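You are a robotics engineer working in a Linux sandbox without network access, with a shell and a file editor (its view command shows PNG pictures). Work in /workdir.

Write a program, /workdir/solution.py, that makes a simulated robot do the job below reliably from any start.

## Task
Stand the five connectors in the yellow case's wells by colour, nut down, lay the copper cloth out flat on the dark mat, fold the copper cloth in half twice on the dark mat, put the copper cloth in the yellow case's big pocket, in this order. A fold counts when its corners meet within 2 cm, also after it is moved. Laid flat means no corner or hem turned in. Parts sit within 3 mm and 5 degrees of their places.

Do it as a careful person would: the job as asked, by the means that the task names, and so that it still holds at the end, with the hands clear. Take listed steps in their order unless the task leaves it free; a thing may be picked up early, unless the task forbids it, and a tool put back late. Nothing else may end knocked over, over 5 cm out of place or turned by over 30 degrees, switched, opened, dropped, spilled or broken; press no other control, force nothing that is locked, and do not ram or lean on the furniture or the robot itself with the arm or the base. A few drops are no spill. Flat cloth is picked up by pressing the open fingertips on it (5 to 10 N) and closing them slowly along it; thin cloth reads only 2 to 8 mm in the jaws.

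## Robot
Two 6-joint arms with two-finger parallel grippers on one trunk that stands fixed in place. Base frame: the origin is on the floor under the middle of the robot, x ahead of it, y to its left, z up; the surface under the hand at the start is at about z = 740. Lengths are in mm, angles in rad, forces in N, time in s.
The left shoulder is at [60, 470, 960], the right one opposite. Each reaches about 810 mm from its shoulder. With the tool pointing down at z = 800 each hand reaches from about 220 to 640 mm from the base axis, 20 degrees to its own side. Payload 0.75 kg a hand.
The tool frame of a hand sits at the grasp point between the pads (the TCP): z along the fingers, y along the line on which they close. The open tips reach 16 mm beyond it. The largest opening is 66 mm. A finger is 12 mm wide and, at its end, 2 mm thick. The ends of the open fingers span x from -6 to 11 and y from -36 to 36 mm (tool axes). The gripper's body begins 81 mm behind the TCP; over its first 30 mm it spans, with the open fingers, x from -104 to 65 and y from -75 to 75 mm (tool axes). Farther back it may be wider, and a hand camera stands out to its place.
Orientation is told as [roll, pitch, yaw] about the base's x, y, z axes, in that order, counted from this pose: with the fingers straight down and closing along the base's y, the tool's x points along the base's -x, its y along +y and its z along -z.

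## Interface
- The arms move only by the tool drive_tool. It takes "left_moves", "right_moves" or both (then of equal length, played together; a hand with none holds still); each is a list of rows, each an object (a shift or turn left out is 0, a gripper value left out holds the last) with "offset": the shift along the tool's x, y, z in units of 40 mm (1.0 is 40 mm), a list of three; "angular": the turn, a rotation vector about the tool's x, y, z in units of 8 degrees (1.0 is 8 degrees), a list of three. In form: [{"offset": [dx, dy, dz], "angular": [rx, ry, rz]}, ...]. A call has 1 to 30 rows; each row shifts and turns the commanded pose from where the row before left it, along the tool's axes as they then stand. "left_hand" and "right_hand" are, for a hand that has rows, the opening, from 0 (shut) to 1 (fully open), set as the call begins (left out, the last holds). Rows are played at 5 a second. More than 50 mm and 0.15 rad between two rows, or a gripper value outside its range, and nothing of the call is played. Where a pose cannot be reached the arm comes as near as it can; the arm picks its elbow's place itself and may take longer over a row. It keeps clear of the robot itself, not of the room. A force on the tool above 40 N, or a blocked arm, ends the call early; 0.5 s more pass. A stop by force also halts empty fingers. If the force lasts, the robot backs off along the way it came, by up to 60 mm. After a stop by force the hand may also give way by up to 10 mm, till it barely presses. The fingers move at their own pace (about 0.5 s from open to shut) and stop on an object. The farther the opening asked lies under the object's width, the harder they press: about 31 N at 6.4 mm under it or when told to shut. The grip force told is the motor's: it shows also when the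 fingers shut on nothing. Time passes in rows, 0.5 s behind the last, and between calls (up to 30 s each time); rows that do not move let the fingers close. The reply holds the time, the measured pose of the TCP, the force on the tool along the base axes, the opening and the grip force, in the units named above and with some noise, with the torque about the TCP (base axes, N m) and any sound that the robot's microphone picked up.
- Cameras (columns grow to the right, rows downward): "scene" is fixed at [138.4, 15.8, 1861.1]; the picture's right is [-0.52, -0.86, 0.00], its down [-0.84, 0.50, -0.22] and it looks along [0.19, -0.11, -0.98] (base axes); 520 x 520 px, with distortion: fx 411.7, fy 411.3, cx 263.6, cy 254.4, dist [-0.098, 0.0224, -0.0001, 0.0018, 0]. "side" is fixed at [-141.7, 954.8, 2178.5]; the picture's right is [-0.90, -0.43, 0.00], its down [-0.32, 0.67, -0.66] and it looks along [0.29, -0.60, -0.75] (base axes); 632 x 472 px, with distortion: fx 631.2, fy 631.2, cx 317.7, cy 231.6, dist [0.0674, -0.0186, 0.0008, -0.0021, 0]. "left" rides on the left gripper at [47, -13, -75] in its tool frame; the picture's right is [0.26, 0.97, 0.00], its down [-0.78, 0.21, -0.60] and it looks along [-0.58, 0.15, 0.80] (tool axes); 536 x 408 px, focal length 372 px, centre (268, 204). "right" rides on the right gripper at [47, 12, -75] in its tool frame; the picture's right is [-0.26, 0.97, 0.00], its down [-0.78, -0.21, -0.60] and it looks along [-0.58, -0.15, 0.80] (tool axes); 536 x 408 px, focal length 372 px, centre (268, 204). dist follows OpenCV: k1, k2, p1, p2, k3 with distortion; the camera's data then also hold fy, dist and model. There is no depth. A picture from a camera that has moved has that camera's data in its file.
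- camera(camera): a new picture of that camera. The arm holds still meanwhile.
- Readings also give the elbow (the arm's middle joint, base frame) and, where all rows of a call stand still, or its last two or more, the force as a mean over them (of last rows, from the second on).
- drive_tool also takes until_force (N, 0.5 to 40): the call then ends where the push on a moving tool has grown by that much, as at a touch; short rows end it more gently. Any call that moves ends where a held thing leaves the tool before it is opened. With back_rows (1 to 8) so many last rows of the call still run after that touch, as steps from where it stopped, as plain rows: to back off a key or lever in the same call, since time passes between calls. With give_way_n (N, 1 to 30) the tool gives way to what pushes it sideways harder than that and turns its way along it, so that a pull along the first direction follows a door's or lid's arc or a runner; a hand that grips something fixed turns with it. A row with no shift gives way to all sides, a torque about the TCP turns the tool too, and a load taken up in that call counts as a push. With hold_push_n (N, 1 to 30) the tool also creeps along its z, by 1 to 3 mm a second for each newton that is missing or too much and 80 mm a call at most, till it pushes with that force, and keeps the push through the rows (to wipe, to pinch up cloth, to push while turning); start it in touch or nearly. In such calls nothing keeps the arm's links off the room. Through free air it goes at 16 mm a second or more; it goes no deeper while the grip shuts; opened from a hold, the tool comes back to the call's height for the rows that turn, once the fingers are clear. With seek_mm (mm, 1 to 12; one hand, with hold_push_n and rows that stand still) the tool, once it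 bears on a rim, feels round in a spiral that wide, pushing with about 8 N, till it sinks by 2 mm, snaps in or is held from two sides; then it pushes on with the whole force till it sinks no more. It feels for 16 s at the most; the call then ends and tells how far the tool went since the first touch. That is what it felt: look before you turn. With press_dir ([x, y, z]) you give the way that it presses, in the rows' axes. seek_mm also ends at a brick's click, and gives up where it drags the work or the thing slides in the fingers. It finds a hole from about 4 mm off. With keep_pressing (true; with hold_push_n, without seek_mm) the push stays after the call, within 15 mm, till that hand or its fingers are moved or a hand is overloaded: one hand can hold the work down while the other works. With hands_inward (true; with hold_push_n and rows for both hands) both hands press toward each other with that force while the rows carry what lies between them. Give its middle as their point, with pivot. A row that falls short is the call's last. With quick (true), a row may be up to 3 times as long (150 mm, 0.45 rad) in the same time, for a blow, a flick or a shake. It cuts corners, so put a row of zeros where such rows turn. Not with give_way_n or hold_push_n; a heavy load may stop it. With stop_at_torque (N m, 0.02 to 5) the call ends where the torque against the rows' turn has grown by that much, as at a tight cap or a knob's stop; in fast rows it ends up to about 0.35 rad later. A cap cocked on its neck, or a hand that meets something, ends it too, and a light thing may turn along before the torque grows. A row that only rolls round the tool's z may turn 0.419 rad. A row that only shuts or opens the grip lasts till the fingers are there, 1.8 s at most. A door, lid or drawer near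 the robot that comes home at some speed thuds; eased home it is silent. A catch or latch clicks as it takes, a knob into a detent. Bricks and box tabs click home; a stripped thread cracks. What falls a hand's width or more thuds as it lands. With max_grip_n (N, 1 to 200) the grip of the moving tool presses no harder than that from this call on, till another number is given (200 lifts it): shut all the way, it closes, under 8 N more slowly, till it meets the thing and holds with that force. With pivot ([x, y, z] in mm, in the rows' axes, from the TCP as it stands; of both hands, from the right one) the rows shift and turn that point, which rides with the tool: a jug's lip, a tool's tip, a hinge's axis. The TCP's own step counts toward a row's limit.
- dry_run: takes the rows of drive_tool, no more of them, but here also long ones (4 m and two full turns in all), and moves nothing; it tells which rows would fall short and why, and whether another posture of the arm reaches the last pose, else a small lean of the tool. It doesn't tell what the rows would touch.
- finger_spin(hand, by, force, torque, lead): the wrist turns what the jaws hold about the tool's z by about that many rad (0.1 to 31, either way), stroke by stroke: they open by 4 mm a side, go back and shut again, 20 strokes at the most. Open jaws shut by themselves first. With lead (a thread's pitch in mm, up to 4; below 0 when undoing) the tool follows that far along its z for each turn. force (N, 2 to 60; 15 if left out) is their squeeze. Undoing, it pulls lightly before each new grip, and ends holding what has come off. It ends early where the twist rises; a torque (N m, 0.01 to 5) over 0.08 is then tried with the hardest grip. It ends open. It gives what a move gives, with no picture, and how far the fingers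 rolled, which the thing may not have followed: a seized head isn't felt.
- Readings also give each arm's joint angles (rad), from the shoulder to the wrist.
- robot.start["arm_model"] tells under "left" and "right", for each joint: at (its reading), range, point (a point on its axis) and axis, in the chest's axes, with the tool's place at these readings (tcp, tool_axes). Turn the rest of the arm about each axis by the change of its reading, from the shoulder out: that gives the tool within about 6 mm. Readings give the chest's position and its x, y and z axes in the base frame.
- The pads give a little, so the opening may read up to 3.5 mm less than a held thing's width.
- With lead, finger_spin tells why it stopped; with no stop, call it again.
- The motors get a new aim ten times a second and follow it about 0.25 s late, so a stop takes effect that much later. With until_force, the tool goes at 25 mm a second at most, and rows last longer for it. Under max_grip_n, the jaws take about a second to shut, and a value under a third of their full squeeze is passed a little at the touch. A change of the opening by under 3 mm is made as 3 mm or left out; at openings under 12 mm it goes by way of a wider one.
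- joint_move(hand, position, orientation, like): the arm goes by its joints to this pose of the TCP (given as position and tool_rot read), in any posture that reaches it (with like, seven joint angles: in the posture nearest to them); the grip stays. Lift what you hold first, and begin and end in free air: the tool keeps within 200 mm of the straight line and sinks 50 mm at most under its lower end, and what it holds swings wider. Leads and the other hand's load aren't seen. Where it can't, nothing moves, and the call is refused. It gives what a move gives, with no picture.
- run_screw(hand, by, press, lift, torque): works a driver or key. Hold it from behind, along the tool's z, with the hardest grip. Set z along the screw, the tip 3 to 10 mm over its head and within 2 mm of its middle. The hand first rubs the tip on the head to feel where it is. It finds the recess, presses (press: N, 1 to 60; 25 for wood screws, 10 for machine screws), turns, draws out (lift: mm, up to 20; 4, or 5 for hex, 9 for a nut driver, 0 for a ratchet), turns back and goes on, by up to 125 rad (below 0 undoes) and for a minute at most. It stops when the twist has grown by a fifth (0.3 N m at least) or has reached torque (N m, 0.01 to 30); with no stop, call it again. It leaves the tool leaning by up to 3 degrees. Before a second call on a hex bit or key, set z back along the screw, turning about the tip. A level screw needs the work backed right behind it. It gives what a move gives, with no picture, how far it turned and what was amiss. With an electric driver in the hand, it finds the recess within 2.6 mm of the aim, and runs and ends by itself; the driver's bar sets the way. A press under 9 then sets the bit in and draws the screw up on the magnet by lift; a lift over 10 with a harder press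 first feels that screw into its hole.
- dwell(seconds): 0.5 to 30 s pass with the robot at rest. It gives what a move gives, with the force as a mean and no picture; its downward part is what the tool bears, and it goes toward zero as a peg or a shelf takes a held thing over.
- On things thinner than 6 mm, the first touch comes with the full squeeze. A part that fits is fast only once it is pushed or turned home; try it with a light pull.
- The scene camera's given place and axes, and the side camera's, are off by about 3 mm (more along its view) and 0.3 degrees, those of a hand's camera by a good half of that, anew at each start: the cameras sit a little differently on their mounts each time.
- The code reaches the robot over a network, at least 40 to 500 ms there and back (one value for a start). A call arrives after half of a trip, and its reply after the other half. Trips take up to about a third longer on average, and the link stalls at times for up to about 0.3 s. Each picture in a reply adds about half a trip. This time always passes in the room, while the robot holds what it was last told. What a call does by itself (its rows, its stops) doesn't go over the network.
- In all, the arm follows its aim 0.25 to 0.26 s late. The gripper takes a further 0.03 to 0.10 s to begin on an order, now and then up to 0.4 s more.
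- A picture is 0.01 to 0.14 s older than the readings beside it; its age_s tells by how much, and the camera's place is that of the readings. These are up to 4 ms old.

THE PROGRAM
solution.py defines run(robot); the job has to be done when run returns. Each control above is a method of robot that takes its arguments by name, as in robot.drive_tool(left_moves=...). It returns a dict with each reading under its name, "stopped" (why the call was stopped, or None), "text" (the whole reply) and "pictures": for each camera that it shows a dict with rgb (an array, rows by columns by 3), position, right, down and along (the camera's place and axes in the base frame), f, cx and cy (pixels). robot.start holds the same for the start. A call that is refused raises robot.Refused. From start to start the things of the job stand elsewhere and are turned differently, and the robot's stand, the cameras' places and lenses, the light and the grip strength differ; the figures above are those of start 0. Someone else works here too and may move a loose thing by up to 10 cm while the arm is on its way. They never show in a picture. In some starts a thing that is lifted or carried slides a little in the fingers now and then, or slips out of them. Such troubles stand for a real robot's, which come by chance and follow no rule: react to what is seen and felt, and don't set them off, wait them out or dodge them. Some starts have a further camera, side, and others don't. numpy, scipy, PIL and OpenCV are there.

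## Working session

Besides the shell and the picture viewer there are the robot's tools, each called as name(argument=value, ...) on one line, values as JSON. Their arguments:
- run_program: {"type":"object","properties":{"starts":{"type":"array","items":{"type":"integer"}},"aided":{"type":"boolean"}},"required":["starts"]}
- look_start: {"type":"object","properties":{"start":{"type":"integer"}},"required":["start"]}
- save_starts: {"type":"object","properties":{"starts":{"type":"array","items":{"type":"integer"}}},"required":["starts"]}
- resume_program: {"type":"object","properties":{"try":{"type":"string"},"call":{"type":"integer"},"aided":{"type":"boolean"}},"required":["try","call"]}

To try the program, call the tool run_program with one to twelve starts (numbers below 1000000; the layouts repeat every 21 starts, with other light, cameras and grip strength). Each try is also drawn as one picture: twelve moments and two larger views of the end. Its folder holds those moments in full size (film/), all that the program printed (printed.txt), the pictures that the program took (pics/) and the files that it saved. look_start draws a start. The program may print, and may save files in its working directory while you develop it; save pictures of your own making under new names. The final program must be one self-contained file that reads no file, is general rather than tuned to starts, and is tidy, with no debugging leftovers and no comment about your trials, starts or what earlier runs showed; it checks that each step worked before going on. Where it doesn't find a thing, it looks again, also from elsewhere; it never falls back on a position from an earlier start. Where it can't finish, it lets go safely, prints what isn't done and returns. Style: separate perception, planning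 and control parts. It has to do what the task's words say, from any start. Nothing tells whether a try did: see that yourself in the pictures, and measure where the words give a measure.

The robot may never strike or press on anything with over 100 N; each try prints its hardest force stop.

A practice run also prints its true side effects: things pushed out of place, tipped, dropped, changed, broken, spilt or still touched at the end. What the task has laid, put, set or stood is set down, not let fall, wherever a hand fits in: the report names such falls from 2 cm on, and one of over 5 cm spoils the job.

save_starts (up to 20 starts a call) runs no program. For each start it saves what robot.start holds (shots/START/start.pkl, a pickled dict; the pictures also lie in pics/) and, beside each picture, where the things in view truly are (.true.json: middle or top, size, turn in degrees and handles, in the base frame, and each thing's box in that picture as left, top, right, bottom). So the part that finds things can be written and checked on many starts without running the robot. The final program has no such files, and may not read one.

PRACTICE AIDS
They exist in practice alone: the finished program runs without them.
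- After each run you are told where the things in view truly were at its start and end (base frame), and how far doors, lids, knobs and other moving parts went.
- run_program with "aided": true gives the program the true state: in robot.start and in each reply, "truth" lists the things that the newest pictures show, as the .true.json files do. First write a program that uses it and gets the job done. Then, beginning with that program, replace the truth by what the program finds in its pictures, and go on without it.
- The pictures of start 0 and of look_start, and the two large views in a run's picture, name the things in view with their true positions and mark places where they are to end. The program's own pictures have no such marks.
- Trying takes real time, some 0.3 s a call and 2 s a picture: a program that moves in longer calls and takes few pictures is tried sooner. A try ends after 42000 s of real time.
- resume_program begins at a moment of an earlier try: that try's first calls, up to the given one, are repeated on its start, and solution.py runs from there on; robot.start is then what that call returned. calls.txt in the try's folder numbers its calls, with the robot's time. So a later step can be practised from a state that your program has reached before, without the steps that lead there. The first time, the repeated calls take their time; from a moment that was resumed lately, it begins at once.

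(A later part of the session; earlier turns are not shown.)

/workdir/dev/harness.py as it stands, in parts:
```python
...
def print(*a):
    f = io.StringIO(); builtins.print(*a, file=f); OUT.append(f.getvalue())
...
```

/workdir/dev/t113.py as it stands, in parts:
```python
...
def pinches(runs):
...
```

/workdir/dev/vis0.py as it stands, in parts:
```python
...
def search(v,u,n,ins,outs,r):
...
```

```bash
cd /workdir/dev; cat > t114.py <<'E'
import sys,numpy as np
from t113 import pinches
R=pinches(sys.argv[1:])
for K in (1,0):
  print('K' if K else 'n')
  for r in sorted([r for r in R if r['k']%2==K and r['z0']<=2 and abs(r['s0'])<12 and -5<r['d0']<45],key=lambda r:r['d0']):
    print(r['run'],r['step'][:9],r['hand'],r['open'],'z0 %d d0 %2d s %3d'%(r['z0'],r['d0'],r['s0']),'-> %.1f d %3d z %2d'%(r['gap'],r['d1'],r['z1']),'| %.2f z %2d'%(r['share'],r['zl']) if 'share' in r else '','b %2d s %2d'%(r['b'],r['s']) if 'b' in r else '')
E
python3 t114.py 064 065 070 071 074 075
```

```text
K
070_145 LAY_AGAIN r 26 z0 0 d0  2 s  -2 -> 1.8 d   0 z  0 | 1.02 z 11 b  8 s 21
070_148 LAY_TRIAN l 32 z0 0 d0  4 s  -4 -> 1.6 d   4 z -1 | 1.03 z  0 b  1 s  7
071_161 OPEN_OUT l 38 z0 0 d0  5 s   6 -> 6.8 d   9 z  0  
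070_144 TURN_OVER r 26 z0 0 d0  6 s   5 -> 1.9 d   0 z  0 | 1.03 z  9 b 10 s 19
070_155 TURN_OVER r 32 z0 0 d0  8 s  -1 -> 1.6 d  -1 z  0 | 1.03 z 10 b 11 s 14
070_151 LAY_TRIAN l 32 z0 0 d0  9 s   5 -> 2.0 d   0 z  0 | 0.23 z  0 
064_121 LAY_AGAIN r 38 z0 0 d0 11 s  -5 -> 1.7 d  11 z 28 | 1.01 z 14 
074_188 LAY_TRIAN l 38 z0 0 d0 12 s   7 -> 2.5 d   0 z  0 | 0.84 z  0 
070_145 LAY_TRIAN l 26 z0 0 d0 12 s  -5 -> 1.5 d  -1 z  6 | 0.96 z  3 
064_128 LAY_TRIAN l 38 z0 0 d0 13 s   8 -> 1.8 d   0 z  1 | 0.98 z  0 
064_126 LAY_AGAIN r 38 z0 0 d0 13 s   0 -> 2.3 d  -3 z  0 | 1.01 z 11 
070_149 LAY_BY_NE l 32 z0 0 d0 14 s  10 -> 1.9 d   0 z  0 | 1.04 z  0 b 10 s 11
070_149 LAY_BY_NE l 32 z0 0 d0 15 s   9 -> 1.9 d   0 z  1 | 1.04 z  0 b 10 s 10
070_153 LAY_TRIAN l 26 z0 0 d0 15 s   2 -> 1.5 d   1 z  6 | 1.02 z  4 b  1 s  4
070_152 LAY_TRIAN l 32 z0 0 d0 17 s  -3 -> 1.9 d  -1 z  0 | 1.00 z  0 b 10 s  8
070_144 LAY_AGAIN r 26 z0 0 d0 17 s  -7 -> 1.4 d   0 z  0 | 0.92 z  3 
071_161 TURN_OVER l 38 z0 0 d0 17 s  -4 -> 2.3 d   0 z  5 | 1.03 z 15 
071_161 TURN_OVER l 38 z0 0 d0 17 s  10 -> 2.3 d   3 z  0  
070_152 LAY_BY_NE l 32 z0 0 d0 18 s   5 -> 1.7 d   2 z  0 | 1.02 z  0 b 11 s 10
071_167 LAY_AGAIN r 38 z0 0 d0 19 s  -1 -> 2.0 d   3 z  0 | 1.03 z 18 b 20 s 39
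070_152 LAY_AGAIN r 32 z0 0 d0 19 s   4 -> 1.9 d  -2 z  0 | 1.04 z  8 b 12 s 25
070_144 LAY_TRIAN l 26 z0 0 d0 19 s  -5 -> 1.9 d   0 z  0 | 0.76 z  0 
070_149 LAY_TRIAN l 32 z0 0 d0 19 s   2 -> 1.9 d   0 z  0 | 1.02 z  0 b 10 s 13
070_153 DRAW_OUT r 26 z0 0 d0 21 s  -1 -> 1.7 d   2 z  0  
070_153 DRAW_OUT l 26 z0 0 d0 21 s   2 -> 1.7 d   3 z  0  
064_120 LAY_AGAIN r 38 z0 0 d0 21 s  -3 -> 1.7 d  -5 z  0 | 1.03 z 11 
071_167 LAY_TRIAN l 38 z0 0 d0 21 s  -1 -> 2.0 d   0 z  1 | 0.85 z  0 
064_120 LAY_AGAIN r 38 z0 0 d0 21 s   1 -> 2.2 d  -4 z  0 | 1.02 z 11 
070_149 LAY_BY_NE l 32 z0 0 d0 22 s  -6 -> 1.9 d   0 z  2 | 1.05 z  0 b 10 s 14
070_149 LAY_BY_NE l 32 z0 0 d0 22 s  -4 -> 1.9 d   0 z  0 | 1.04 z  0 b 11 s 12
070_154 LAY_AGAIN r 32 z0 0 d0 23 s   6 -> 1.8 d   0 z  0 | 1.04 z 10 b 10 s 20
064_131 LAY_TRIAN l 38 z0 0 d0 24 s  -1 -> 2.4 d  -4 z  1 | 1.00 z  1 
071_164 LAY_TRIAN l 38 z0 0 d0 24 s   1 -> 2.0 d   0 z 16 | 1.03 z  8 b  1 s  3
064_122 LAY_AGAIN l 38 z0 0 d0 24 s  -5 -> 1.8 d  -4 z  0 | 1.03 z  9 
071_163 LAY_TRIAN l 38 z0 0 d0 25 s  -2 -> 2.4 d  -2 z  0 | 1.02 z  0 b  9 s 11
070_154 LAY_AGAIN l 32 z0 0 d0 25 s   4 -> 1.6 d   3 z  0 | 1.02 z  9 
064_127 LAY_AGAIN r 38 z0 0 d0 25 s   0 -> 2.0 d  -3 z  2 | 0.97 z 12 
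064_124 OPEN_OUT l 38 z0 0 d0 25 s  -2 -> 1.9 d   0 z  0  
075_191 LAY_TRIAN r 38 z0 0 d0 26 s   5 -> 2.0 d  -2 z  0 | 0.76 z  0 
071_163 LAY_AGAIN r 38 z0 0 d0 26 s   5 -> 2.4 d  -2 z  5 | 1.03 z  9 b  9 s 18
071_157 LAY_TRIAN l 38 z0 0 d0 26 s  -2 -> 1.7 d  -2 z  3 | 0.99 z  0 b 11 s 11
070_155 LAY_TRIAN l 32 z0 0 d0 26 s   4 -> 1.6 d   3 z  0  
070_155 LAY_TRIAN l 32 z0 0 d0 26 s   3 -> 1.6 d   3 z  0 | 1.04 z  0 b  9 s  6
070_150 DRAW_OUT l 32 z0 1 d0 26 s   2 -> 1.6 d   3 z 11  
064_130 OPEN_OUT l 38 z0 0 d0 27 s  -1 -> 2.2 d  -1 z  6  
064_126 LAY_AGAIN r 38 z0 0 d0 27 s -11 -> 2.3 d  -3 z  0 | 1.03 z 16 
070_151 OPEN_OUT l 32 z0 0 d0 27 s   2 -> 1.8 d   3 z  1  
064_126 LAY_AGAIN l 38 z0 0 d0 27 s  -2 -> 1.9 d  -2 z  3 | 1.04 z 13 
074_188 LAY_AGAIN r 38 z0 0 d0 28 s  10 -> 2.5 d  -1 z  0  
071_166 LAY_TRIAN l 38 z0 0 d0 28 s   3 -> 0.0 d  37 z  0  
064_123 LAY_AGAIN l 38 z0 0 d0 29 s   9 -> 2.2 d   0 z  0 | 1.04 z  8 
064_127 LAY_AGAIN l 38 z0 0 d0 29 s   6 -> 2.0 d   1 z  1 | 1.04 z 10 
071_164 OPEN_OUT l 38 z0 0 d0 29 s   2 -> 2.5 d   0 z  1  
071_158 TURN_OVER r 38 z0 0 d0 29 s  -2 -> 1.8 d   1 z  2 | 1.02 z 11 b 10 s 20
071_158 LAY_TRIAN l 38 z0 0 d0 29 s  -1 -> 2.1 d   0 z  0 | 1.00 z  0 b  9 s 15
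064_126 LAY_AGAIN l 38 z0 0 d0 29 s   8 -> 1.9 d  -1 z  1 | 1.03 z 12 
064_122 LAY_AGAIN r 38 z0 0 d0 30 s  -2 -> 2.1 d   0 z  8 | 0.67 z 12 
071_156 OPEN_OUT l 38 z0 0 d0 30 s   1 -> 2.0 d   0 z  4  
075_192 LAY_TRIAN l 38 z0 0 d0 30 s   2 -> 2.4 d  -1 z  0 | 0.93 z  0 
064_120 LAY_TRIAN l 38 z0 0 d0 30 s  -4 -> 1.9 d   5 z  0 | 0.98 z  0 
064_130 LAY_TRIAN l 38 z0 0 d0 30 s   1 -> 1.9 d   2 z  7 | 1.03 z  5 
071_161 LAY_AGAIN r 38 z0 0 d0 30 s   0 -> 2.0 d   0 z  0 | 1.00 z 11 b 10 s 20
071_163 LAY_AGAIN l 38 z0 0 d0 30 s  -4 -> 2.2 d   0 z 19 | 0.20 z 13 
064_129 LAY_AGAIN r 38 z0 0 d0 31 s   0 -> 2.1 d   1 z  0 | 1.02 z 16 
064_124 LAY_AGAIN l 38 z0 0 d0 31 s   9 -> 1.7 d   2 z  1 | 1.03 z  9 
064_131 LAY_AGAIN r 38 z0 0 d0 33 s  -4 -> 1.4 d   3 z -1 | 0.73 z 19 
071_160 LAY_AGAIN l 38 z0 0 d0 34 s   2 -> 2.3 d   3 z  1 | 1.03 z 13 b 15 s 23
071_162 OPEN_OUT l 38 z0 0 d0 34 s   2 -> 1.9 d   4 z  1  
071_166 LAY_TRIAN l 46 z0 0 d0 40 s  -3 -> 1.9 d   3 z  3 | 1.03 z  0 b 13 s 11
n
071_156 DRAW_OUT r 38 z0 0 d0  2 s  -4 -> 2.0 d -11 z  0 | 0.98 z  0 b  5 s 23
070_145 DRAW_OUT r 26 z0 1 d0  6 s   5 -> 0.0 d   0 z  0  
064_126 LAY_AGAIN l 38 z0 0 d0  6 s  -7 -> 1.6 d   6 z -1 | 1.01 z  8 
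070_144 LAY_AGAIN r 38 z0 -1 d0 13 s  -7 -> 1.6 d   1 z  0 | 1.00 z  2 
070_155 TURN_OVER l 38 z0 -1 d0 13 s   7 -> 1.8 d  -2 z 14 | 1.03 z  9 b  0 s -4
070_151 LAY_TRIAN l 38 z0 -1 d0 13 s  -1 -> 1.8 d   1 z  0 | 0.92 z  0 
070_144 LAY_AGAIN r 38 z0 -1 d0 14 s  -7 -> 2.2 d   0 z  0 | 1.04 z 15 b  4 s 11
070_151 OPEN_OUT l 38 z0 0 d0 14 s   5 -> 9.0 d   3 z 10  
070_145 OPEN_OUT l 26 z0 0 d0 14 s  -6 -> 0.0 d  -3 z -1  
070_145 OPEN_OUT l 38 z0 -1 d0 14 s  -2 -> 0.0 d  26 z -1  
070_144 LAY_AGAIN r 26 z0 0 d0 14 s  -6 -> 0.0 d   0 z -1  
070_145 DRAW_OUT r 38 z0 0 d0 14 s   1 -> 1.6 d  -4 z 13 | 0.96 z  9 
070_144 TURN_OVER l 38 z0 -1 d0 15 s   2 -> 1.8 d   0 z  0 | 1.03 z 13 b  4 s  5
070_154 LAY_AGAIN l 38 z0 -1 d0 16 s   2 -> 1.6 d   1 z 11 | 1.00 z 14 
070_144 LAY_AGAIN l 38 z0 -1 d0 16 s   0 -> 1.9 d   1 z 15 | 0.92 z 11 
070_144 LAY_AGAIN l 26 z0 0 d0 16 s   5 -> 0.0 d  -2 z -1  
070_146 DRAW_OUT r 38 z0 -1 d0 17 s   0 -> 0.0 d  17 z  0  
071_156 LAY_AGAIN r 38 z0 0 d0 17 s  -2 -> 2.2 d  -1 z  1  
070_155 DRAW_OUT r 38 z0 -1 d0 18 s  -5 -> 1.6 d   1 z 23 | 1.04 z  6 b  0 s -2
070_144 LAY_AGAIN l 26 z0 0 d0 18 s   0 -> 0.0 d   1 z -1  
064_122 LAY_AGAIN l 38 z0 0 d0 18 s   3 -> 6.5 d  18 z  0 | 0.67 z  0 
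070_144 TURN_OVER l 26 z0 0 d0 18 s   9 -> 0.0 d   0 z -1  
070_144 LAY_AGAIN l 38 z0 -1 d0 18 s  -2 -> 1.6 d   2 z 17 | 0.98 z 13 
070_151 LAY_TRIAN l 32 z0 0 d0 19 s  -1 -> 0.0 d   2 z -1  
070_152 OPEN_OUT l 32 z0 0 d0 19 s   0 -> 1.7 d  -4 z 13  
070_152 DRAW_OUT r 32 z0 0 d0 19 s   0 -> 1.7 d  -3 z  2 | 1.00 z 12 b  0 s  1
070_152 DRAW_OUT r 32 z0 0 d0 19 s   0 -> 0.0 d  15 z  0  
070_151 DRAW_OUT r 32 z0 0 d0 20 s  -1 -> 1.4 d  -1 z  0 | 0.23 z 24 
070_151 OPEN_OUT l 32 z0 0 d0 20 s   0 -> 0.0 d   0 z  0  
070_152 DRAW_OUT l 32 z0 0 d0 20 s   3 -> 1.9 d  -4 z  0  
070_150 LAY_TRIAN l 32 z0 0 d0 20 s   4 -> 1.6 d   0 z  3  
070_148 LAY_AGAIN l 32 z0 0 d0 20 s   9 -> 2.5 d  -1 z 13 | 1.03 z  0 b  3 s  0
070_145 LAY_AGAIN l 38 z0 -1 d0 21 s   8 -> 1.9 d   3 z 23 | 1.02 z  0 b  0 s -4
070_149 LAY_BY_NE r 32 z0 0 d0 21 s   0 -> 1.7 d   0 z  3 | 1.04 z  0 b  1 s  5
070_149 LAY_BY_NE r 32 z0 0 d0 21 s  -1 -> 1.4 d   0 z 13 | 1.04 z  0 b  1 s  0
070_154 DRAW_OUT r 32 z0 0 d0 21 s   2 -> 1.6 d  -2 z 13  
064_120 LAY_AGAIN r 38 z0 0 d0 21 s  -2 -> 1.9 d  -3 z  0 | 1.01 z  9 
070_146 DRAW_OUT r 32 z0 0 d0 22 s   1 -> 0.0 d   5 z -1  
070_145 LAY_AGAIN l 26 z0 2 d0 22 s   6 -> 0.0 d   6 z -1  
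070_149 OPEN_OUT l 32 z0 -2 d0 22 s   2 -> 1.9 d   0 z -1  
070_149 LAY_BY_NE r 32 z0 0 d0 22 s   0 -> 1.7 d   0 z  3 | 1.04 z  6 b  1 s  3
064_124 LAY_AGAIN r 38 z0 0 d0 22 s   5 -> 1.5 d  -3 z 15 | 1.03 z  1 
070_144 DRAW_OUT r 38 z0 -1 d0 23 s   4 -> 1.8 d   3 z 15 | 0.76 z 23 
070_149 DRAW_OUT r 32 z0 0 d0 23 s   2 -> 1.7 d   0 z  6 | 1.02 z 11 b  1 s  4
070_149 LAY_BY_NE r 32 z0 0 d0 23 s   0 -> 1.9 d   0 z  6 | 1.04 z  0 b  1 s  1
070_147 DRAW_OUT l 32 z0 0 d0 23 s   3 -> 1.6 d  -1 z  4  
070_149 LAY_BY_NE r 32 z0 0 d0 23 s   2 -> 1.7 d   0 z 14 | 1.05 z  0 b  0 s -1
071_161 DRAW_OUT r 38 z0 1 d0 23 s   8 -> 2.9 d   6 z  0 | 0.75 z  0 
070_153 DRAW_OUT r 38 z0 -1 d0 24 s  -9 -> 1.9 d   4 z 11 | 1.02 z  3 b  1 s -9
064_121 OPEN_OUT l 38 z0 -2 d0 24 s   5 -> 0.0 d  26 z -2  
070_154 DRAW_OUT r 32 z0 0 d0 24 s   1 -> 2.1 d  -3 z  1 | 0.93 z  0 
070_154 LAY_AGAIN l 32 z0 0 d0 24 s   1 -> 0.0 d   3 z -1  
070_152 DRAW_OUT r 38 z0 0 d0 24 s   0 -> 1.7 d  -4 z 13 | 0.99 z  6 
071_158 OPEN_OUT l 38 z0 0 d0 24 s   0 -> 1.6 d  -1 z 13  
070_151 OPEN_OUT l 32 z0 -2 d0 25 s   0 -> 1.8 d   1 z  7  
070_148 DRAW_OUT r 32 z0 2 d0 25 s   1 -> 1.6 d   1 z 12 | 0.89 z 10 
070_155 OPEN_OUT l 32 z0 0 d0 25 s  -3 -> 1.6 d   0 z  4  
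071_163 OPEN_OUT l 38 z0 -2 d0 25 s   0 -> 0.0 d  24 z -2  
064_130 DRAW_OUT r 38 z0 0 d0 25 s  -3 -> 2.2 d  -1 z  0 | 1.03 z  0 
070_155 DRAW_OUT r 32 z0 0 d0 25 s  -1 -> 0.0 d   2 z -1  
071_161 OPEN_OUT l 38 z0 -2 d0 25 s   0 -> 2.0 d  -1 z 13  
071_156 LAY_TRIAN l 38 z0 0 d0 25 s   0 -> 1.7 d  -1 z 15 | 0.99 z  2 
071_161 DRAW_OUT r 38 z0 0 d0 25 s   5 -> 1.6 d  -4 z 15  
071_160 OPEN_OUT l 38 z0 -2 d0 25 s   0 -> 1.7 d  -5 z 13  
064_126 LAY_AGAIN r 38 z0 1 d0 25 s  -5 -> 1.8 d  -3 z 18 | 1.04 z  0 
071_156 OPEN_OUT l 38 z0 -2 d0 25 s   0 -> 1.7 d  -1 z  8  
070_148 OPEN_OUT l 32 z0 -2 d0 26 s  -3 -> 1.8 d   2 z  1  
071_162 OPEN_OUT l 38 z0 -2 d0 26 s   6 -> 1.9 d   0 z 13  
064_125 LAY_AGAIN l 38 z0 -2 d0 26 s  -3 -> 1.9 d  -3 z 19 | 1.00 z  3 
070_146 OPEN_OUT l 32 z0 -2 d0 26 s  -2 -> 1.8 d   0 z  1  
064_131 OPEN_OUT l 38 z0 -2 d0 26 s   0 -> 1.6 d  -4 z 11  
064_131 LAY_AGAIN l 38 z0 0 d0 26 s  -1 -> 1.9 d  34 z  8 | 0.73 z 58 
071_157 OPEN_OUT l 38 z0 0 d0 26 s   0 -> 1.7 d  -3 z  3  
064_129 LAY_AGAIN l 38 z0 0 d0 26 s   7 -> 1.8 d  -1 z  7 | 1.02 z  8 
064_127 LAY_AGAIN r 38 z0 0 d0 26 s  -2 -> 1.7 d   0 z  2 | 1.02 z  7 
064_125 LAY_AGAIN r 38 z0 0 d0 27 s   1 -> 1.9 d  -2 z  0 | 1.03 z 10 
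064_129 LAY_AGAIN l 38 z0 0 d0 27 s   1 -> 1.6 d  -1 z 12 | 1.03 z  0 
071_163 DRAW_OUT r 38 z0 1 d0 27 s  -7 -> 1.9 d  13 z  0 | 1.02 z  0 b  4 s  7
071_167 DRAW_OUT l 38 z0 0 d0 27 s   5 -> 1.5 d   2 z 11  
064_124 DRAW_OUT l 38 z0 0 d0 27 s   0 -> 2.1 d  -5 z 12  
074_188 OPEN_OUT l 38 z0 -2 d0 27 s  -2 -> 2.0 d  -3 z 14  
070_150 DRAW_OUT l 32 z0 2 d0 27 s   2 -> 1.6 d   3 z  5  
074_189 OPEN_OUT l 38 z0 -2 d0 27 s   0 -> 0.0 d  18 z -2  
070_150 DRAW_OUT r 32 z0 0 d0 27 s   1 -> 1.6 d   5 z  4 | 1.03 z  9 b  1 s -1
071_166 OPEN_OUT l 38 z0 0 d0 27 s  -9 -> 2.4 d   4 z  0  
064_122 LAY_TRIAN l 38 z0 0 d0 28 s   4 -> 2.6 d   2 z 13 | 1.03 z  5 
071_166 TURN_OVER l 38 z0 2 d0 28 s  11 -> 1.6 d   0 z  2 | 1.02 z 11 b  2 s -1
075_191 LAY_AGAIN r 38 z0 1 d0 28 s  -5 -> 1.9 d   3 z 11 | 0.84 z  4 
071_158 DRAW_OUT r 38 z0 0 d0 28 s   0 -> 1.6 d   0 z 13 | 1.00 z  7 b  1 s  1
071_164 OPEN_OUT l 38 z0 -2 d0 28 s   4 -> 1.8 d   0 z 11  
071_167 OPEN_OUT l 38 z0 -2 d0 28 s   1 -> 1.8 d  -1 z  0  
071_161 TURN_OVER r 38 z0 0 d0 28 s   4 -> 1.8 d   0 z 16  
064_122 LAY_AGAIN r 38 z0 0 d0 28 s   2 -> 2.6 d   2 z 14 | 1.03 z  0 
071_157 DRAW_OUT r 38 z0 0 d0 28 s   9 -> 0.0 d  20 z 11  
071_159 OPEN_OUT l 38 z0 -2 d0 29 s  -1 -> 1.6 d  -1 z  0  
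064_120 DRAW_OUT r 38 z0 0 d0 29 s  -5 -> 1.7 d   0 z  0 | 0.98 z  7 
074_189 DRAW_OUT l 38 z0 2 d0 29 s   1 -> 2.1 d   0 z  5  
064_124 OPEN_OUT l 38 z0 0 d0 29 s  -7 -> 0.0 d  27 z  2  
071_161 DRAW_OUT l 38 z0 -2 d0 29 s   3 -> 2.0 d  -2 z -2  
064_127 LAY_AGAIN l 38 z0 0 d0 29 s   9 -> 2.3 d   0 z  4 | 0.97 z  0 
071_163 DRAW_OUT l 38 z0 0 d0 29 s   2 -> 5.8 d   0 z  6  
064_120 LAY_AGAIN l 38 z0 0 d0 29 s   3 -> 1.7 d   0 z 16 | 1.03 z  5 
064_121 DRAW_OUT r 38 z0 0 d0 29 s   6 -> 2.0 d   2 z  0 | 0.82 z  5 
064_122 DRAW_OUT r 38 z0 0 d0 29 s  -1 -> 1.8 d   2 z  1 | 1.02 z  0 
075_192 OPEN_OUT l 38 z0 -2 d0 29 s   0 -> 9.9 d  22 z -2  
064_123 DRAW_OUT r 38 z0 0 d0 29 s   8 -> 2.2 d   1 z 14 | 0.92 z  2 
064_122 OPEN_OUT l 38 z0 -2 d0 29 s   0 -> 1.8 d   4 z 10  
071_166 DRAW_OUT r 38 z0 0 d0 29 s  -1 -> 1.6 d   0 z 20  
070_155 DRAW_OUT r 38 z0 0 d0 30 s  -9 -> 1.8 d   0 z 13 | 0.48 z 12 
071_167 LAY_AGAIN r 38 z0 0 d0 30 s   0 -> 2.0 d   0 z  0 | 1.04 z  9 b  1 s  5
071_165 DRAW_OUT r 38 z0 1 d0 30 s   0 -> 1.8 d   0 z 15 | 1.03 z  6 b  2 s  5
075_191 OPEN_OUT l 38 z0 -2 d0 30 s   0 -> 1.5 d   0 z 14 | 0.76 z 22 
071_159 DRAW_OUT r 38 z0 0 d0 30 s   1 -> 1.6 d   0 z 15 | 1.00 z  0 b  0 s  3
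071_161 LAY_AGAIN l 38 z0 0 d0 30 s   2 -> 2.2 d   1 z  0 | 1.00 z 15 b  5 s  7
074_190 DRAW_OUT r 38 z0 0 d0 30 s   0 -> 1.6 d   0 z  5  
064_123 LAY_AGAIN r 38 z0 0 d0 30 s   2 -> 2.0 d   0 z  0 | 0.32 z 13 
071_161 LAY_AGAIN l 38 z0 0 d0 30 s   3 -> 2.0 d   2 z  0 | 1.01 z  7 b  0 s  3
070_148 DRAW_OUT r 32 z0 0 d0 30 s  -2 -> 1.6 d   1 z  4 | 1.03 z  9 b  1 s  2
075_193 OPEN_OUT l 38 z0 -2 d0 30 s   0 -> 1.5 d  -1 z 13 | 0.75 z 14 
071_161 TURN_OVER r 38 z0 1 d0 30 s   5 -> 2.0 d   0 z 16 | 1.03 z  0 
074_190 OPEN_OUT l 38 z0 -2 d0 31 s  -1 -> 2.0 d  -1 z 11 | 0.95 z 11 b  0 s -3
071_163 LAY_AGAIN r 46 z0 0 d0 31 s   1 -> 1.2 d  -4 z  8 | 0.20 z 36 
071_160 DRAW_OUT r 38 z0 0 d0 31 s   7 -> 1.7 d   0 z 11 | 1.02 z 12 b  1 s  5
071_164 DRAW_OUT r 38 z0 -1 d0 31 s   7 -> 1.8 d  -1 z -3 | 1.03 z  0 b  4 s  7
064_131 DRAW_OUT r 38 z0 0 d0 31 s   3 -> 1.6 d   1 z 11  
074_189 OPEN_OUT l 46 z0 -2 d0 31 s   1 -> 0.0 d  35 z -2  
075_191 DRAW_OUT r 38 z0 0 d0 31 s   6 -> 1.5 d   0 z 13  
064_121 LAY_AGAIN r 38 z0 0 d0 31 s  -2 -> 1.7 d   4 z  0 | 1.03 z 12 
071_160 TURN_OVER l 38 z0 0 d0 31 s   8 -> 1.9 d   3 z 24 | 1.00 z  0 
064_125 OPEN_OUT l 38 z0 -2 d0 32 s   0 -> 1.5 d   1 z 14  
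064_128 OPEN_OUT l 38 z0 -2 d0 32 s   0 -> 1.8 d   0 z 14  
064_131 LAY_AGAIN r 38 z0 0 d0 32 s  -7 -> 1.9 d   3 z  0 | 0.42 z  7 
071_160 LAY_AGAIN r 38 z0 0 d0 32 s   2 -> 1.5 d   3 z 15 | 1.03 z  0 b  1 s  5
064_131 DRAW_OUT l 38 z0 0 d0 32 s   5 -> 2.2 d   0 z  0  
071_157 DRAW_OUT r 38 z0 0 d0 32 s   3 -> 1.7 d  -1 z  0 | 0.99 z  3 b  1 s  2
064_121 DRAW_OUT l 38 z0 0 d0 32 s   7 -> 2.3 d   3 z  5  
071_162 DRAW_OUT r 38 z0 0 d0 32 s   1 -> 2.2 d   2 z  0 | 0.98 z  2 b  4 s -2
064_128 DRAW_OUT r 38 z0 0 d0 32 s   1 -> 1.4 d   3 z 15 | 0.98 z  3 
075_192 DRAW_OUT l 38 z0 2 d0 33 s   0 -> 1.7 d   1 z 16  
064_123 LAY_AGAIN l 38 z0 0 d0 33 s   6 -> 1.8 d  -1 z 18 | 1.03 z  0 
070_146 DRAW_OUT r 52 z0 0 d0 33 s  -2 -> 1.8 d   4 z  7 | 1.04 z  2 b  2 s  4
071_167 DRAW_OUT r 38 z0 0 d0 33 s   2 -> 0.0 d  34 z  1  
064_129 DRAW_OUT r 38 z0 0 d0 33 s   3 -> 1.8 d   3 z  1 | 0.93 z  2 
064_120 OPEN_OUT l 38 z0 -2 d0 34 s  -4 -> 1.7 d   6 z 12  
064_130 OPEN_OUT l 38 z0 -2 d0 34 s   1 -> 1.6 d   3 z 11  
064_129 OPEN_OUT l 38 z0 -2 d0 35 s  -3 -> 2.1 d  25 z -2  
071_167 DRAW_OUT r 46 z0 1 d0 35 s   0 -> 0.0 d  34 z  2  
071_163 OPEN_OUT l 46 z0 -2 d0 36 s  -2 -> 0.0 d  17 z 11  
064_124 OPEN_OUT l 46 z0 2 d0 38 s  -2 -> 2.5 d  35 z  0  
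064_127 OPEN_OUT l 38 z0 -2 d0 38 s  -3 -> 1.7 d   3 z 14  
064_121 OPEN_OUT l 46 z0 -2 d0 40 s   0 -> 0.0 d  32 z -2  
070_145 OPEN_OUT l 52 z0 -1 d0 41 s  -5 -> 4.8 d   0 z -1  
```

```bash
cd /workdir/dev; cat t111.py; grep -v 'text:' ../runs/070_start150/log.txt | sed -n '/HALVE/,/SQUARE_UP/p' | cut -c1-260
```

```text
import glob,re,json,sys,numpy as np
rows=[]
I=lambda a:'('+','.join('%3d'%x for x in np.rint(a))+')'
for d in sorted(sum([glob.glob('/workdir/runs/%s_*'%r) for r in sys.argv[1:]],[])):
    try: L=[l for l in open(d+'/log.txt') if 'text:' not in l]
    except: continue
    step=None; o=None; seq=[]; lays=''; c=None
    for l in L:
        m=re.match(r'\[\d+\] ([A-Z_]+) t=',l)
        if m:
            step=m[1]
            if step=='OPEN_OUT': lays='O'
            lays+=dict(LAY_AGAIN='A',TURN_OVER='T',LAY_BY_NEAR_EDGE='N',SMOOTH='b').get(step,'')
            if step=='HALVE':
                o=[int(np.argmax((c[:,:2]-c.mean(0)[:2])@w)) for w in ((-1,-1),(1,-1),(1,1),(-1,1))]
                seq=['KNL' if o[3]%2 else 'KNR',d.split('/')[-1].replace('start',''),'%-7s'%lays]; rows.append(seq)
        m=re.search(r'SHAPE (\S+) true (\S+)',l)
        if m:
            c=np.array(json.loads(m[2]),float)
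            if step=='HALVE': q=c[o]; seq.append('F1 %2.0f %2.0f'%(np.linalg.norm(q[3]-q[2]),np.linalg.norm(q[0]-q[1])))
            if step=='QUARTER' and seq: q=c[o]; seq.append('dx %3.0f dy %3.0f'%tuple((q[0]+q[1]-q[2]-q[3])[:2]/2))
        m=re.search(r'MEET (\d+)',l)
        if m and step in('QUARTER','SQUARE_UP','DRAW_TOP','STOW'): seq.append(dict(QUARTER='F2',SQUARE_UP='FQ',DRAW_TOP='Dt',STOW='W')[step]+' '+m[1])
        m=re.search(r'STACK (\S+)',l)
        if m: seq.append('(e%.0f)'%float(m[1]))
for r in sorted(rows,key=lambda r:(r[0],len(r[2].replace('b','').strip())>1)): print(*r)
[144] HALVE t=281 
   [147] hems l[0,-1] r[0,2] [[623,101,751],[614,-218,746],[297,-219,752],[301,101,747]]
   [155] touch 42 l miss[0,-1,0] at[464,96] yaw -91 lean 0 r miss[-1,-1,0] at[455,-202] yaw 89 lean 0
   [157] gaps [2.0, 2.1] at ['[464,94,0][1,-1]', '[458,-202,-1][0,0]'] 
   [159] hanging ['[267,109,152]', '[268,-191,154]'] [[276,117,750],[280,-204,755],[272,-210,752],[251,109,751]]
[167] SHAPE 0.528/0.5 true [[333,119,743],[335,-206,743],[329,-210,745],[328,114,749]]
      frame [[321,-208],[487,-203],[488,120],[322,126]] [167,323,167,334] ['Tip([329,-202],-141,f10)', 'Tip([479,-197],-35,f10)', 'Tip([329,121],146,f9)']
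      MEET 9 
   [170] ABOVE left [321.6,125.7] [-69.4,72.0]
   [170] ABOVE right [320.7,-208.3] [-69.6,-71.8]
  337 s: corners 8.5 and 4.2 mm apart
   [173] STRIP 8.5 L [-5,-5,6] R [-6,-4,2]
  337 s: quarter: the cloth covers 53% of its size
[173] QUARTER t=337 
   [176] hems l[0,0] [[333,119,743],[335,-206,743],[329,-210,745],[328,114,749]]
   [182] touch 42 l miss[1,-2,2] at[337,-42] yaw 0 lean 24
   [185] slid l [347,-39] miss [1,-2,2] [4,1,2]
   [188] hems l[2,0] [[333,119,743],[335,-206,743],[327,-202,746],[331,112,750]]
   [194] touch 42 l miss[1,-1,0] at[335,-40] yaw 0 lean 24
   [196] gaps [3.1] at ['[340,-43,4][25,-1]'] 
   [199] lifted [343,-39,13] lower held [[314,93,743],[329,-184,743],[321,-182,746],[314,85,749]]
   [201] hems r[-3,0] [[314,93,743],[329,-184,743],[320,-182,746],[314,85,749]]
   [207] touch 44 r miss[1,0,0] at[478,-43] yaw 0 lean 5
   [209] gaps [8.1] at ['[481,-42,0][6,1]'] 
   [211] hanging ['[319,132,161]', '[462,126,148]'] [[310,121,756],[308,126,791],[288,111,777],[309,157,770]]
[219] SHAPE 0.275/0.27 true [[339,69,743],[328,18,746],[312,29,743],[346,68,749]]
      frame [[339,-89],[504,-80],[494,85],[300,73]] [166,166,194,167] ['Tip([336,66],168,f36)', 'Tip([345,-78],-120,f14)', 'Tip([496,-74],-37,f10)']
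      MEET 53 
  425 s: square_up: the cloth covers 27% of its size
[219] SQUARE_UP t=425 
```

```bash
cd /workdir/dev; cat > t115.py <<'E'
import glob,re,json,sys,numpy as np
I=lambda a:'('+','.join('%3d'%x for x in np.rint(a))+')'
rows=[]
for d in sorted(sum([glob.glob('/workdir/runs/%s_*'%r) for r in sys.argv[1:]],[])):
    try: L=[l.strip() for l in open(d+'/log.txt') if 'text:' not in l]
    except: continue
    step=None; o=None; c=None; r=None
    for l in L:
        m=re.match(r'\[\d+\] ([A-Z_]+) t=',l)
        if m:
            step=m[1]
            if step=='HALVE' and c is not None: o=[int(np.argmax((c[:,:2]-c.mean(0)[:2])@w)) for w in ((-1,-1),(1,-1),(1,1),(-1,1))]
            if step=='QUARTER' and o: r=dict(run=d.split('/')[-1].replace('start',''),c0=c[o],K='L' if o[3]%2 else 'R',m=[],gaps=[],tl=[]); rows.append(r)
        m=re.search(r'SHAPE (\S+) true (\S+)',l)
        if m:
            c=np.array(json.loads(m[2]),float)
            if step=='QUARTER' and r: r['c2']=c[o]
            if step=='SQUARE_UP' and r: r['c3']=c[o]
        if step=='QUARTER' and r:
            m=re.search(r"gaps \[(\S+)\] at \['(\[\S+?\])\[",l)
            if m and float(m[1])>.9: r['gaps'].append((float(m[1]),json.loads(m[2])))
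            m=re.search(r"hanging \['(\S+)', '(\S+)'\] (\S+)",l)
            if m: r['h']=np.array(json.loads(m[3]),float)[o]; r['hl']=json.loads(m[1]); r['hr']=json.loads(m[2])
            m=re.search(r"lifted (\S+) lower held (\S+)",l)
            if m: r['c1']=np.array(json.loads(m[2]),float)[o]
        m=re.search(r'MEET (\d+)',l)
        if m and r and step in('QUARTER','SQUARE_UP','DRAW_TOP','STOW'): r['m'].append(m[1])
rows=[r for r in rows if 'h' in r and 'c2' in r and len(r['gaps'])>1]
D=lambda q:(q[0]+q[1]-q[2]-q[3])/2
for r in sorted(rows,key=lambda r:D(r['c2'])[1]):
    c0=r['c0']; mid=c0[:,1].mean(); h=r['h']
    sk=(c0[2,0]+c0[3,0]-c0[0,0]-c0[1,0])/2
    print(r['run'],r['K'],'g %.1f %4.1f'%(r['gaps'][-2][0],r['gaps'][-1][0]),'y %3d %3d sk %3d'%(r['gaps'][-2][1][1]-mid,r['gaps'][-1][1][1]-mid,sk),'drawn',I((r['c1']-c0)[:,1]) if 'c1' in r else '','hz',I(h[:,2]-743),'hd',I(D(h)),'F2',I(D(r['c2'])[:2]),'FQ',I(D(r['c3'])[:2]) if 'c3' in r else '',*r['m'][:3])
E
python3 t115.py 059 060 061 062 063 064 065 070 071
```

```text
062_108 R g 9.0  7.8 y  -6   6 sk   3 drawn ( 30, 11,-11,-11) hz ( 32,  0, 21,  5) hd (  3,-44,  3) F2 (  9,-45) FQ  144
070_150 L g 3.1  8.1 y   2   3 sk  -1 drawn ( 28, 22,-26,-29) hz ( 34, 48, 13, 27) hd (-12,-20, 21) F2 (-22,-45) FQ (-24,-36) 53 49 48
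070_153 L g 3.1  8.7 y  -1   5 sk  -3 drawn ( 22, 18,-27,-29) hz ( 30, 17, 12, 32) hd (-38,-32,  2) F2 (-22,-32) FQ (-25,-23) 58 48 43
061_104 R g 2.4  9.6 y  -6  -6 sk  -1 drawn ( 16, 20,-24,-26) hz ( 28,  8,  9,  9) hd (-10,-17,  9) F2 ( -2,-20) FQ  34
070_147 L g 1.8  7.0 y  -5   0 sk  -1 drawn ( 11, 22,-17,-17) hz (  4,  8,  0,  0) hd (-16, -4,  6) F2 (-11,-20) FQ ( -8,-15) 25 20 19
062_109 L g 3.5  5.4 y  -5   0 sk  -9 drawn ( 23, 22,-21,-24) hz ( 15, 25, 19, 24) hd (-12,-23, -2) F2 ( -6,-18) FQ (-14, -2) 27 32 24
059_83 L g 3.2  7.2 y  -3  -1 sk   1 drawn ( 24, 18,-23,-22) hz ( 18, 14,  8, 19) hd (-14, -6,  2) F2 ( -7,-18) FQ (  2,  4) 24 10
071_158 R g 3.6  7.5 y  -4  -5 sk   1 drawn ( 22, 18,-26,-23) hz ( 32, 20, 20, 25) hd (-11,-14,  4) F2 ( -4,-18) FQ ( -2,-12) 32 22 15
061_96 L g 3.7  2.0 y  -4  -3 sk   1 drawn ( 20, 15,-30,-33) hz ( 16, 15, 10, 22) hd (-32,-16,  0) F2 (-26,-14) FQ  37
061_99 L g 2.8  1.8 y  -6  -7 sk   1 drawn ( 21, 15,-30,-31) hz ( 19, 17, 11, 21) hd (-18,-13,  2) F2 ( -8,-14) FQ  20
064_130 L g 2.6  8.3 y -11  -3 sk   0 drawn ( 11, 12,-25,-27) hz (  5, 10,  7,  8) hd ( -2,-12,  0) F2 (-26,-14) FQ (-25, -8) 46 37 18
059_77 R g 2.2  2.2 y  -9  -3 sk  -7 drawn ( 17, 18,-25,-20) hz ( 18,  8,  8, 11) hd (  0,-26,  4) F2 (  0,-14) FQ  26
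062_112 L g 3.6  5.9 y  -4   2 sk   1 drawn ( 19, 18,-25,-30) hz ( 19, 16,  8, 22) hd (-20,-12,  2) F2 (-18,-13) FQ (-18,-12) 28 26
059_72 L g 2.6  6.7 y  -6  -3 sk   3 drawn ( 22, 15,-29,-25) hz ( 18, 17, 13, 22) hd (-16,-18,  0) F2 (-20,-12) FQ ( 37,  2) 29 47 30
059_73 L g 1.9  8.4 y  -2   3 sk  -1 drawn ( 13, 15,-28,-27) hz ( 10, 18, 20, 22) hd ( -4,-14, -7) F2 (-13,-12) FQ (-14, -2) 22 72
060_84 L g 3.3  8.1 y  -2   1 sk  -1 drawn ( 21, 16,-27,-26) hz ( 21, 17, 11, 23) hd (-36,-20,  2) F2 (-28,-12) FQ (-30, 12) 35 39 38
060_87 R g 3.6  2.8 y   0   4 sk  -1 drawn ( 24, 22,-17,-22) hz ( 28, 14, 17, 23) hd (  0,-19,  1) F2 (-10,-11) FQ ( -8, -6) 26 18 14
060_89 L g 2.2  6.8 y  -8   1 sk   0 drawn ( 17, 13,-32,-34) hz (  8, 14,  6, 14) hd (-17,-24,  1) F2 (-12,-10) FQ (-10,  0) 17 20 22
061_98 L g 3.1  2.2 y  -6 -11 sk   0 drawn ( 19, 17,-27,-25) hz ( 14, 11,  6, 20) hd (  1,-18,  0) F2 (  4,-10) FQ  19
059_80 L g 1.9  4.3 y  -5   2 sk  -3 drawn ( 13, 15,-30,-26) hz (  2, 13, 12,  7) hd (-12,-24, -2) F2 ( -8,-10) FQ (  0,-14) 29 23 17
060_90 L g 4.6  2.4 y  -5  -1 sk  -2 drawn ( 20, 14,-32,-31) hz ( 22, 13, 15, 30) hd (  0,-40, -5) F2 ( -4,-10) FQ ( -4, -1) 21 18 19
060_93 L g 2.9  7.7 y  -7   0 sk   2 drawn ( 22, 17,-27,-28) hz ( 25, 16, 10, 22) hd (-36, -9,  4) F2 (-28, -9) FQ (-26,-14) 36 35 35
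070_154 R g 2.5  3.5 y  -1   0 sk   4 drawn ( 25, 21,-21,-17) hz ( 34, 22, 29, 27) hd ( -2,-46,  0) F2 (-24, -9) FQ (-22,  0) 32 31 23
071_159 L g 3.2  5.6 y  -1  -1 sk   1 drawn ( 26, 20,-28,-26) hz ( 22, 18, 14, 28) hd (-12,-27, -1) F2 ( -8, -9) FQ  22
060_94 L g 3.1  7.8 y  -3   4 sk  -4 drawn ( 17, 19,-27,-30) hz ( 23, 17, 11, 24) hd (-22,-28,  2) F2 (-14, -8) FQ (-14, -6) 25 22 23
060_85 L g 3.6  7.5 y  -3   6 sk  -3 drawn ( 21, 12,-28,-27) hz ( 21, 22, 13, 25) hd (-10,-24,  2) F2 ( -5, -8) FQ ( -5, -2) 23 21 22
061_102 L g 2.4 10.4 y  -8  -7 sk  -3 drawn ( 14, 22,-18,-18) hz ( 18, 21, 11, 23) hd ( 28,-21,  2) F2 ( 40, -8) FQ  47
059_76 L g 3.2  8.2 y  -5  -8 sk  27 drawn ( 22, 19,-23,-25) hz (  9, 14,  6, 14) hd (-21,  0,  2) F2 (-16, -8) FQ ( 12, 27) 20 37 38
059_82 L g 2.2  2.2 y  -5   1 sk   0 drawn ( 20, 19,-24,-22) hz ( 12, 16, 13, 19) hd (  4,-35, -2) F2 ( -4, -8) FQ (  0,  6) 27 28 34
061_101 L g 3.5  2.2 y  -4  -6 sk   5 drawn ( 20, 14,-26,-24) hz (  8,  9,  7, 15) hd (-20,-14, -2) F2 ( -7, -8) FQ  18
062_111 R g 3.1  8.5 y  -3  -2 sk   3 drawn ( 22, 18,-27,-32) hz ( 20, 16, 17, 22) hd ( -1,-18, -2) F2 (  0, -8) FQ (  4,  5) 15 29 41
062_113 R g 4.0  2.0 y  -1  -1 sk   2 drawn ( 21, 23,-22,-29) hz ( 34, 13, 22, 26) hd (  8,-34,  0) F2 (  0, -7) FQ (  0,  1) 33 25 35
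059_77 L g 2.2  4.4 y  -7  -1 sk  -4 drawn ( 15, 15,-26,-24) hz ( 13, 14, 11, 17) hd ( -3,-30,  0) F2 (  2, -6) FQ ( -6, -4) 18 19 22
061_97 L g 2.1  6.3 y   0   4 sk   0 drawn ( 15, 18,-22,-27) hz ( 16, 17, 10, 15) hd (-14, -2,  4) F2 (-13, -6) FQ  18
064_120 R g 3.1  9.1 y -10  -6 sk   1 drawn ( 19, 13,-31,-26) hz ( 19,  8,  9, 16) hd ( -4,-28,  1) F2 ( -8, -6) FQ  15
070_145 R g 2.9  9.3 y  -6  -5 sk -10 drawn ( 21, 24,-22,-25) hz ( 33, 13, 13, 21) hd (  6,-24,  6) F2 (  0, -6) FQ (  2,  4) 17 24 19
061_107 L g 3.7  2.7 y  -6  -6 sk  -3 drawn ( 19, 15,-29,-30) hz ( 17,  9,  8, 21) hd (  3,-20, -2) F2 ( 14, -6) FQ  18
059_74 R g 2.3  7.6 y  -3   3 sk   0 drawn ( 23, 15,-28,-29) hz ( 21, 11, 15, 22) hd (  4,-26, -2) F2 ( -2, -6) FQ (-18,-30) 19 74
060_95 L g 2.3  6.7 y  -6  -3 sk   5 drawn ( 16, 12,-28,-69) hz (  1, 22, 15, 51) hd ( -6,-37,-22) F2 (  4, -6) FQ (  4, 25) 45 63 65
064_128 R g 2.2  7.6 y  -4  -2 sk   4 drawn ( 20, 13,-30,-28) hz (  9,  4,  7,  5) hd (  8,  0,  0) F2 (  2, -6) FQ (  3, -2) 12 8 9
070_146 L g 3.6  9.0 y   0  -4 sk   2 drawn ( 26, 20,-22,-20) hz ( 18, 11,  9, 28) hd (  8,-24, -4) F2 ( 15, -6) FQ ( 10,  6) 23 19 19
062_110 L g 4.2  7.4 y  -6  -1 sk  -2 drawn ( 21, 18,-28,-27) hz ( 17, 14,  9, 15) hd (-28, -7,  4) F2 ( -6, -5) FQ ( -6, -4) 13 12 9
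071_165 L g 2.7  7.5 y  -4  -1 sk   3 drawn ( 17, 18,-28,-30) hz ( 17, 17, 17, 21) hd ( -7,-25, -2) F2 ( -3, -5) FQ ( -4,  0) 24 23 26
060_86 L g 3.1  2.2 y  -9  -9 sk   4 drawn ( 18, 16,-29,-33) hz ( 26, 15, 12, 31) hd (  1,-25, -1) F2 (  0, -4) FQ (  0,  5) 22 17 18
060_92 L g 2.2  7.2 y  -1   1 sk  -3 drawn ( 25, 18,-19,-25) hz (  9,  8,  9, 13) hd ( -6,-20, -2) F2 ( -8, -4) FQ (-13, -1) 22 21 24
062_118 R g 6.7  9.2 y  -3  -2 sk   4 drawn ( 19, 18,-21,-26) hz ( 21,  4,  7, 10) hd ( -4,-14,  4) F2 ( -7, -4) FQ ( -6, -2) 17 14 9
062_115 R g 2.6  7.0 y  -4  -1 sk  -1 drawn ( 24, 18,-35,-41) hz ( 21, 16, 26, 17) hd ( -9,-22, -3) F2 ( -9, -4) FQ ( -6,  7) 24 18
062_119 R g 2.7  2.0 y  -2   2 sk   5 drawn ( 18, 14,-18,-30) hz ( 30,  6, 16, 20) hd (  1,-20,  0) F2 (  0, -4) FQ (  1,  2) 21 21 33
061_105 L g 2.4  7.8 y  -7  -5 sk  -1 drawn ( 18, 15,-25,-23) hz ( 10,  7,  7, 23) hd (-22,-28, -6) F2 (-16, -3) FQ  25
071_162 R g 2.6  7.8 y   1   1 sk   1 drawn ( 16, 21,-24,-26) hz ( 19, 22, 25, 25) hd (  0,-34, -4) F2 ( -1, -1) FQ  12
061_106 R g 1.9  9.1 y   1  -1 sk   8 drawn ( 17, 15,-20,-25) hz ( 14, 12, 23, 15) hd (-21,-26, -6) F2 (-18,  0) FQ  24
062_114 R g 1.9  6.5 y   0   2 sk   7 drawn ( 13, 14,-18,-16) hz (  4,  0,  7, 10) hd (  4,-14, -6) F2 ( -4,  0) FQ (  4, 18) 23 37 27
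062_116 L g 2.1  7.7 y  -5  -3 sk   0 drawn ( 33,  8,-25,-49) hz (  9, 18, 11, 33) hd (-10,-12, -8) F2 ( -8,  0) FQ ( -8,  0) 19 19 18
059_79 L g 2.5  6.1 y  -3   0 sk   3 drawn ( 23, 18,-24,-32) hz ( 12, 14, 10, 48) hd ( -4, -8,-16) F2 ( -4,  1) FQ (-22,-14) 26 68
061_100 L g 2.3  7.2 y  -2  -3 sk  -1 drawn ( 19, 22,-19,-22) hz (  5, 16, 15, 37) hd ( -6,-30,-16) F2 (-12,  1) FQ  18
061_103 L g 2.3  8.6 y -11  -9 sk -11 drawn ( 17, 13,-29,-27) hz ( 13, 22,  6, 37) hd ( 18,-31, -4) F2 ( 24,  1) FQ  30
071_156 L g 2.5  6.9 y  -2  -3 sk  -2 drawn ( 22, 17,-22,-21) hz ( 16, 18, 18, 39) hd ( 10,-12,-12) F2 ( 13,  4) FQ ( 12,  9) 26 32 32
071_164 L g 2.2  6.2 y  -2   0 sk  -4 drawn ( 16, 16,-23,-24) hz ( 23, 24, 22, 36) hd (  2,-29, -6) F2 ( 14,  6) FQ ( 13, 10) 23 27 20
071_167 L g 2.2  2.4 y  -3  -6 sk   3 drawn ( 19, 20,-23,-24) hz ( 17, 23, 23, 41) hd ( 21,-30,-12) F2 ( 18,  6) FQ ( 14, 14) 22 28 27
070_148 R g 2.5  9.0 y   1   0 sk  -3 drawn ( 37, 22,-20,-61) hz (  8, 16, 22, 53) hd ( 24,-14,-26) F2 ( 22, 19) FQ ( 20, 24) 52 56
```

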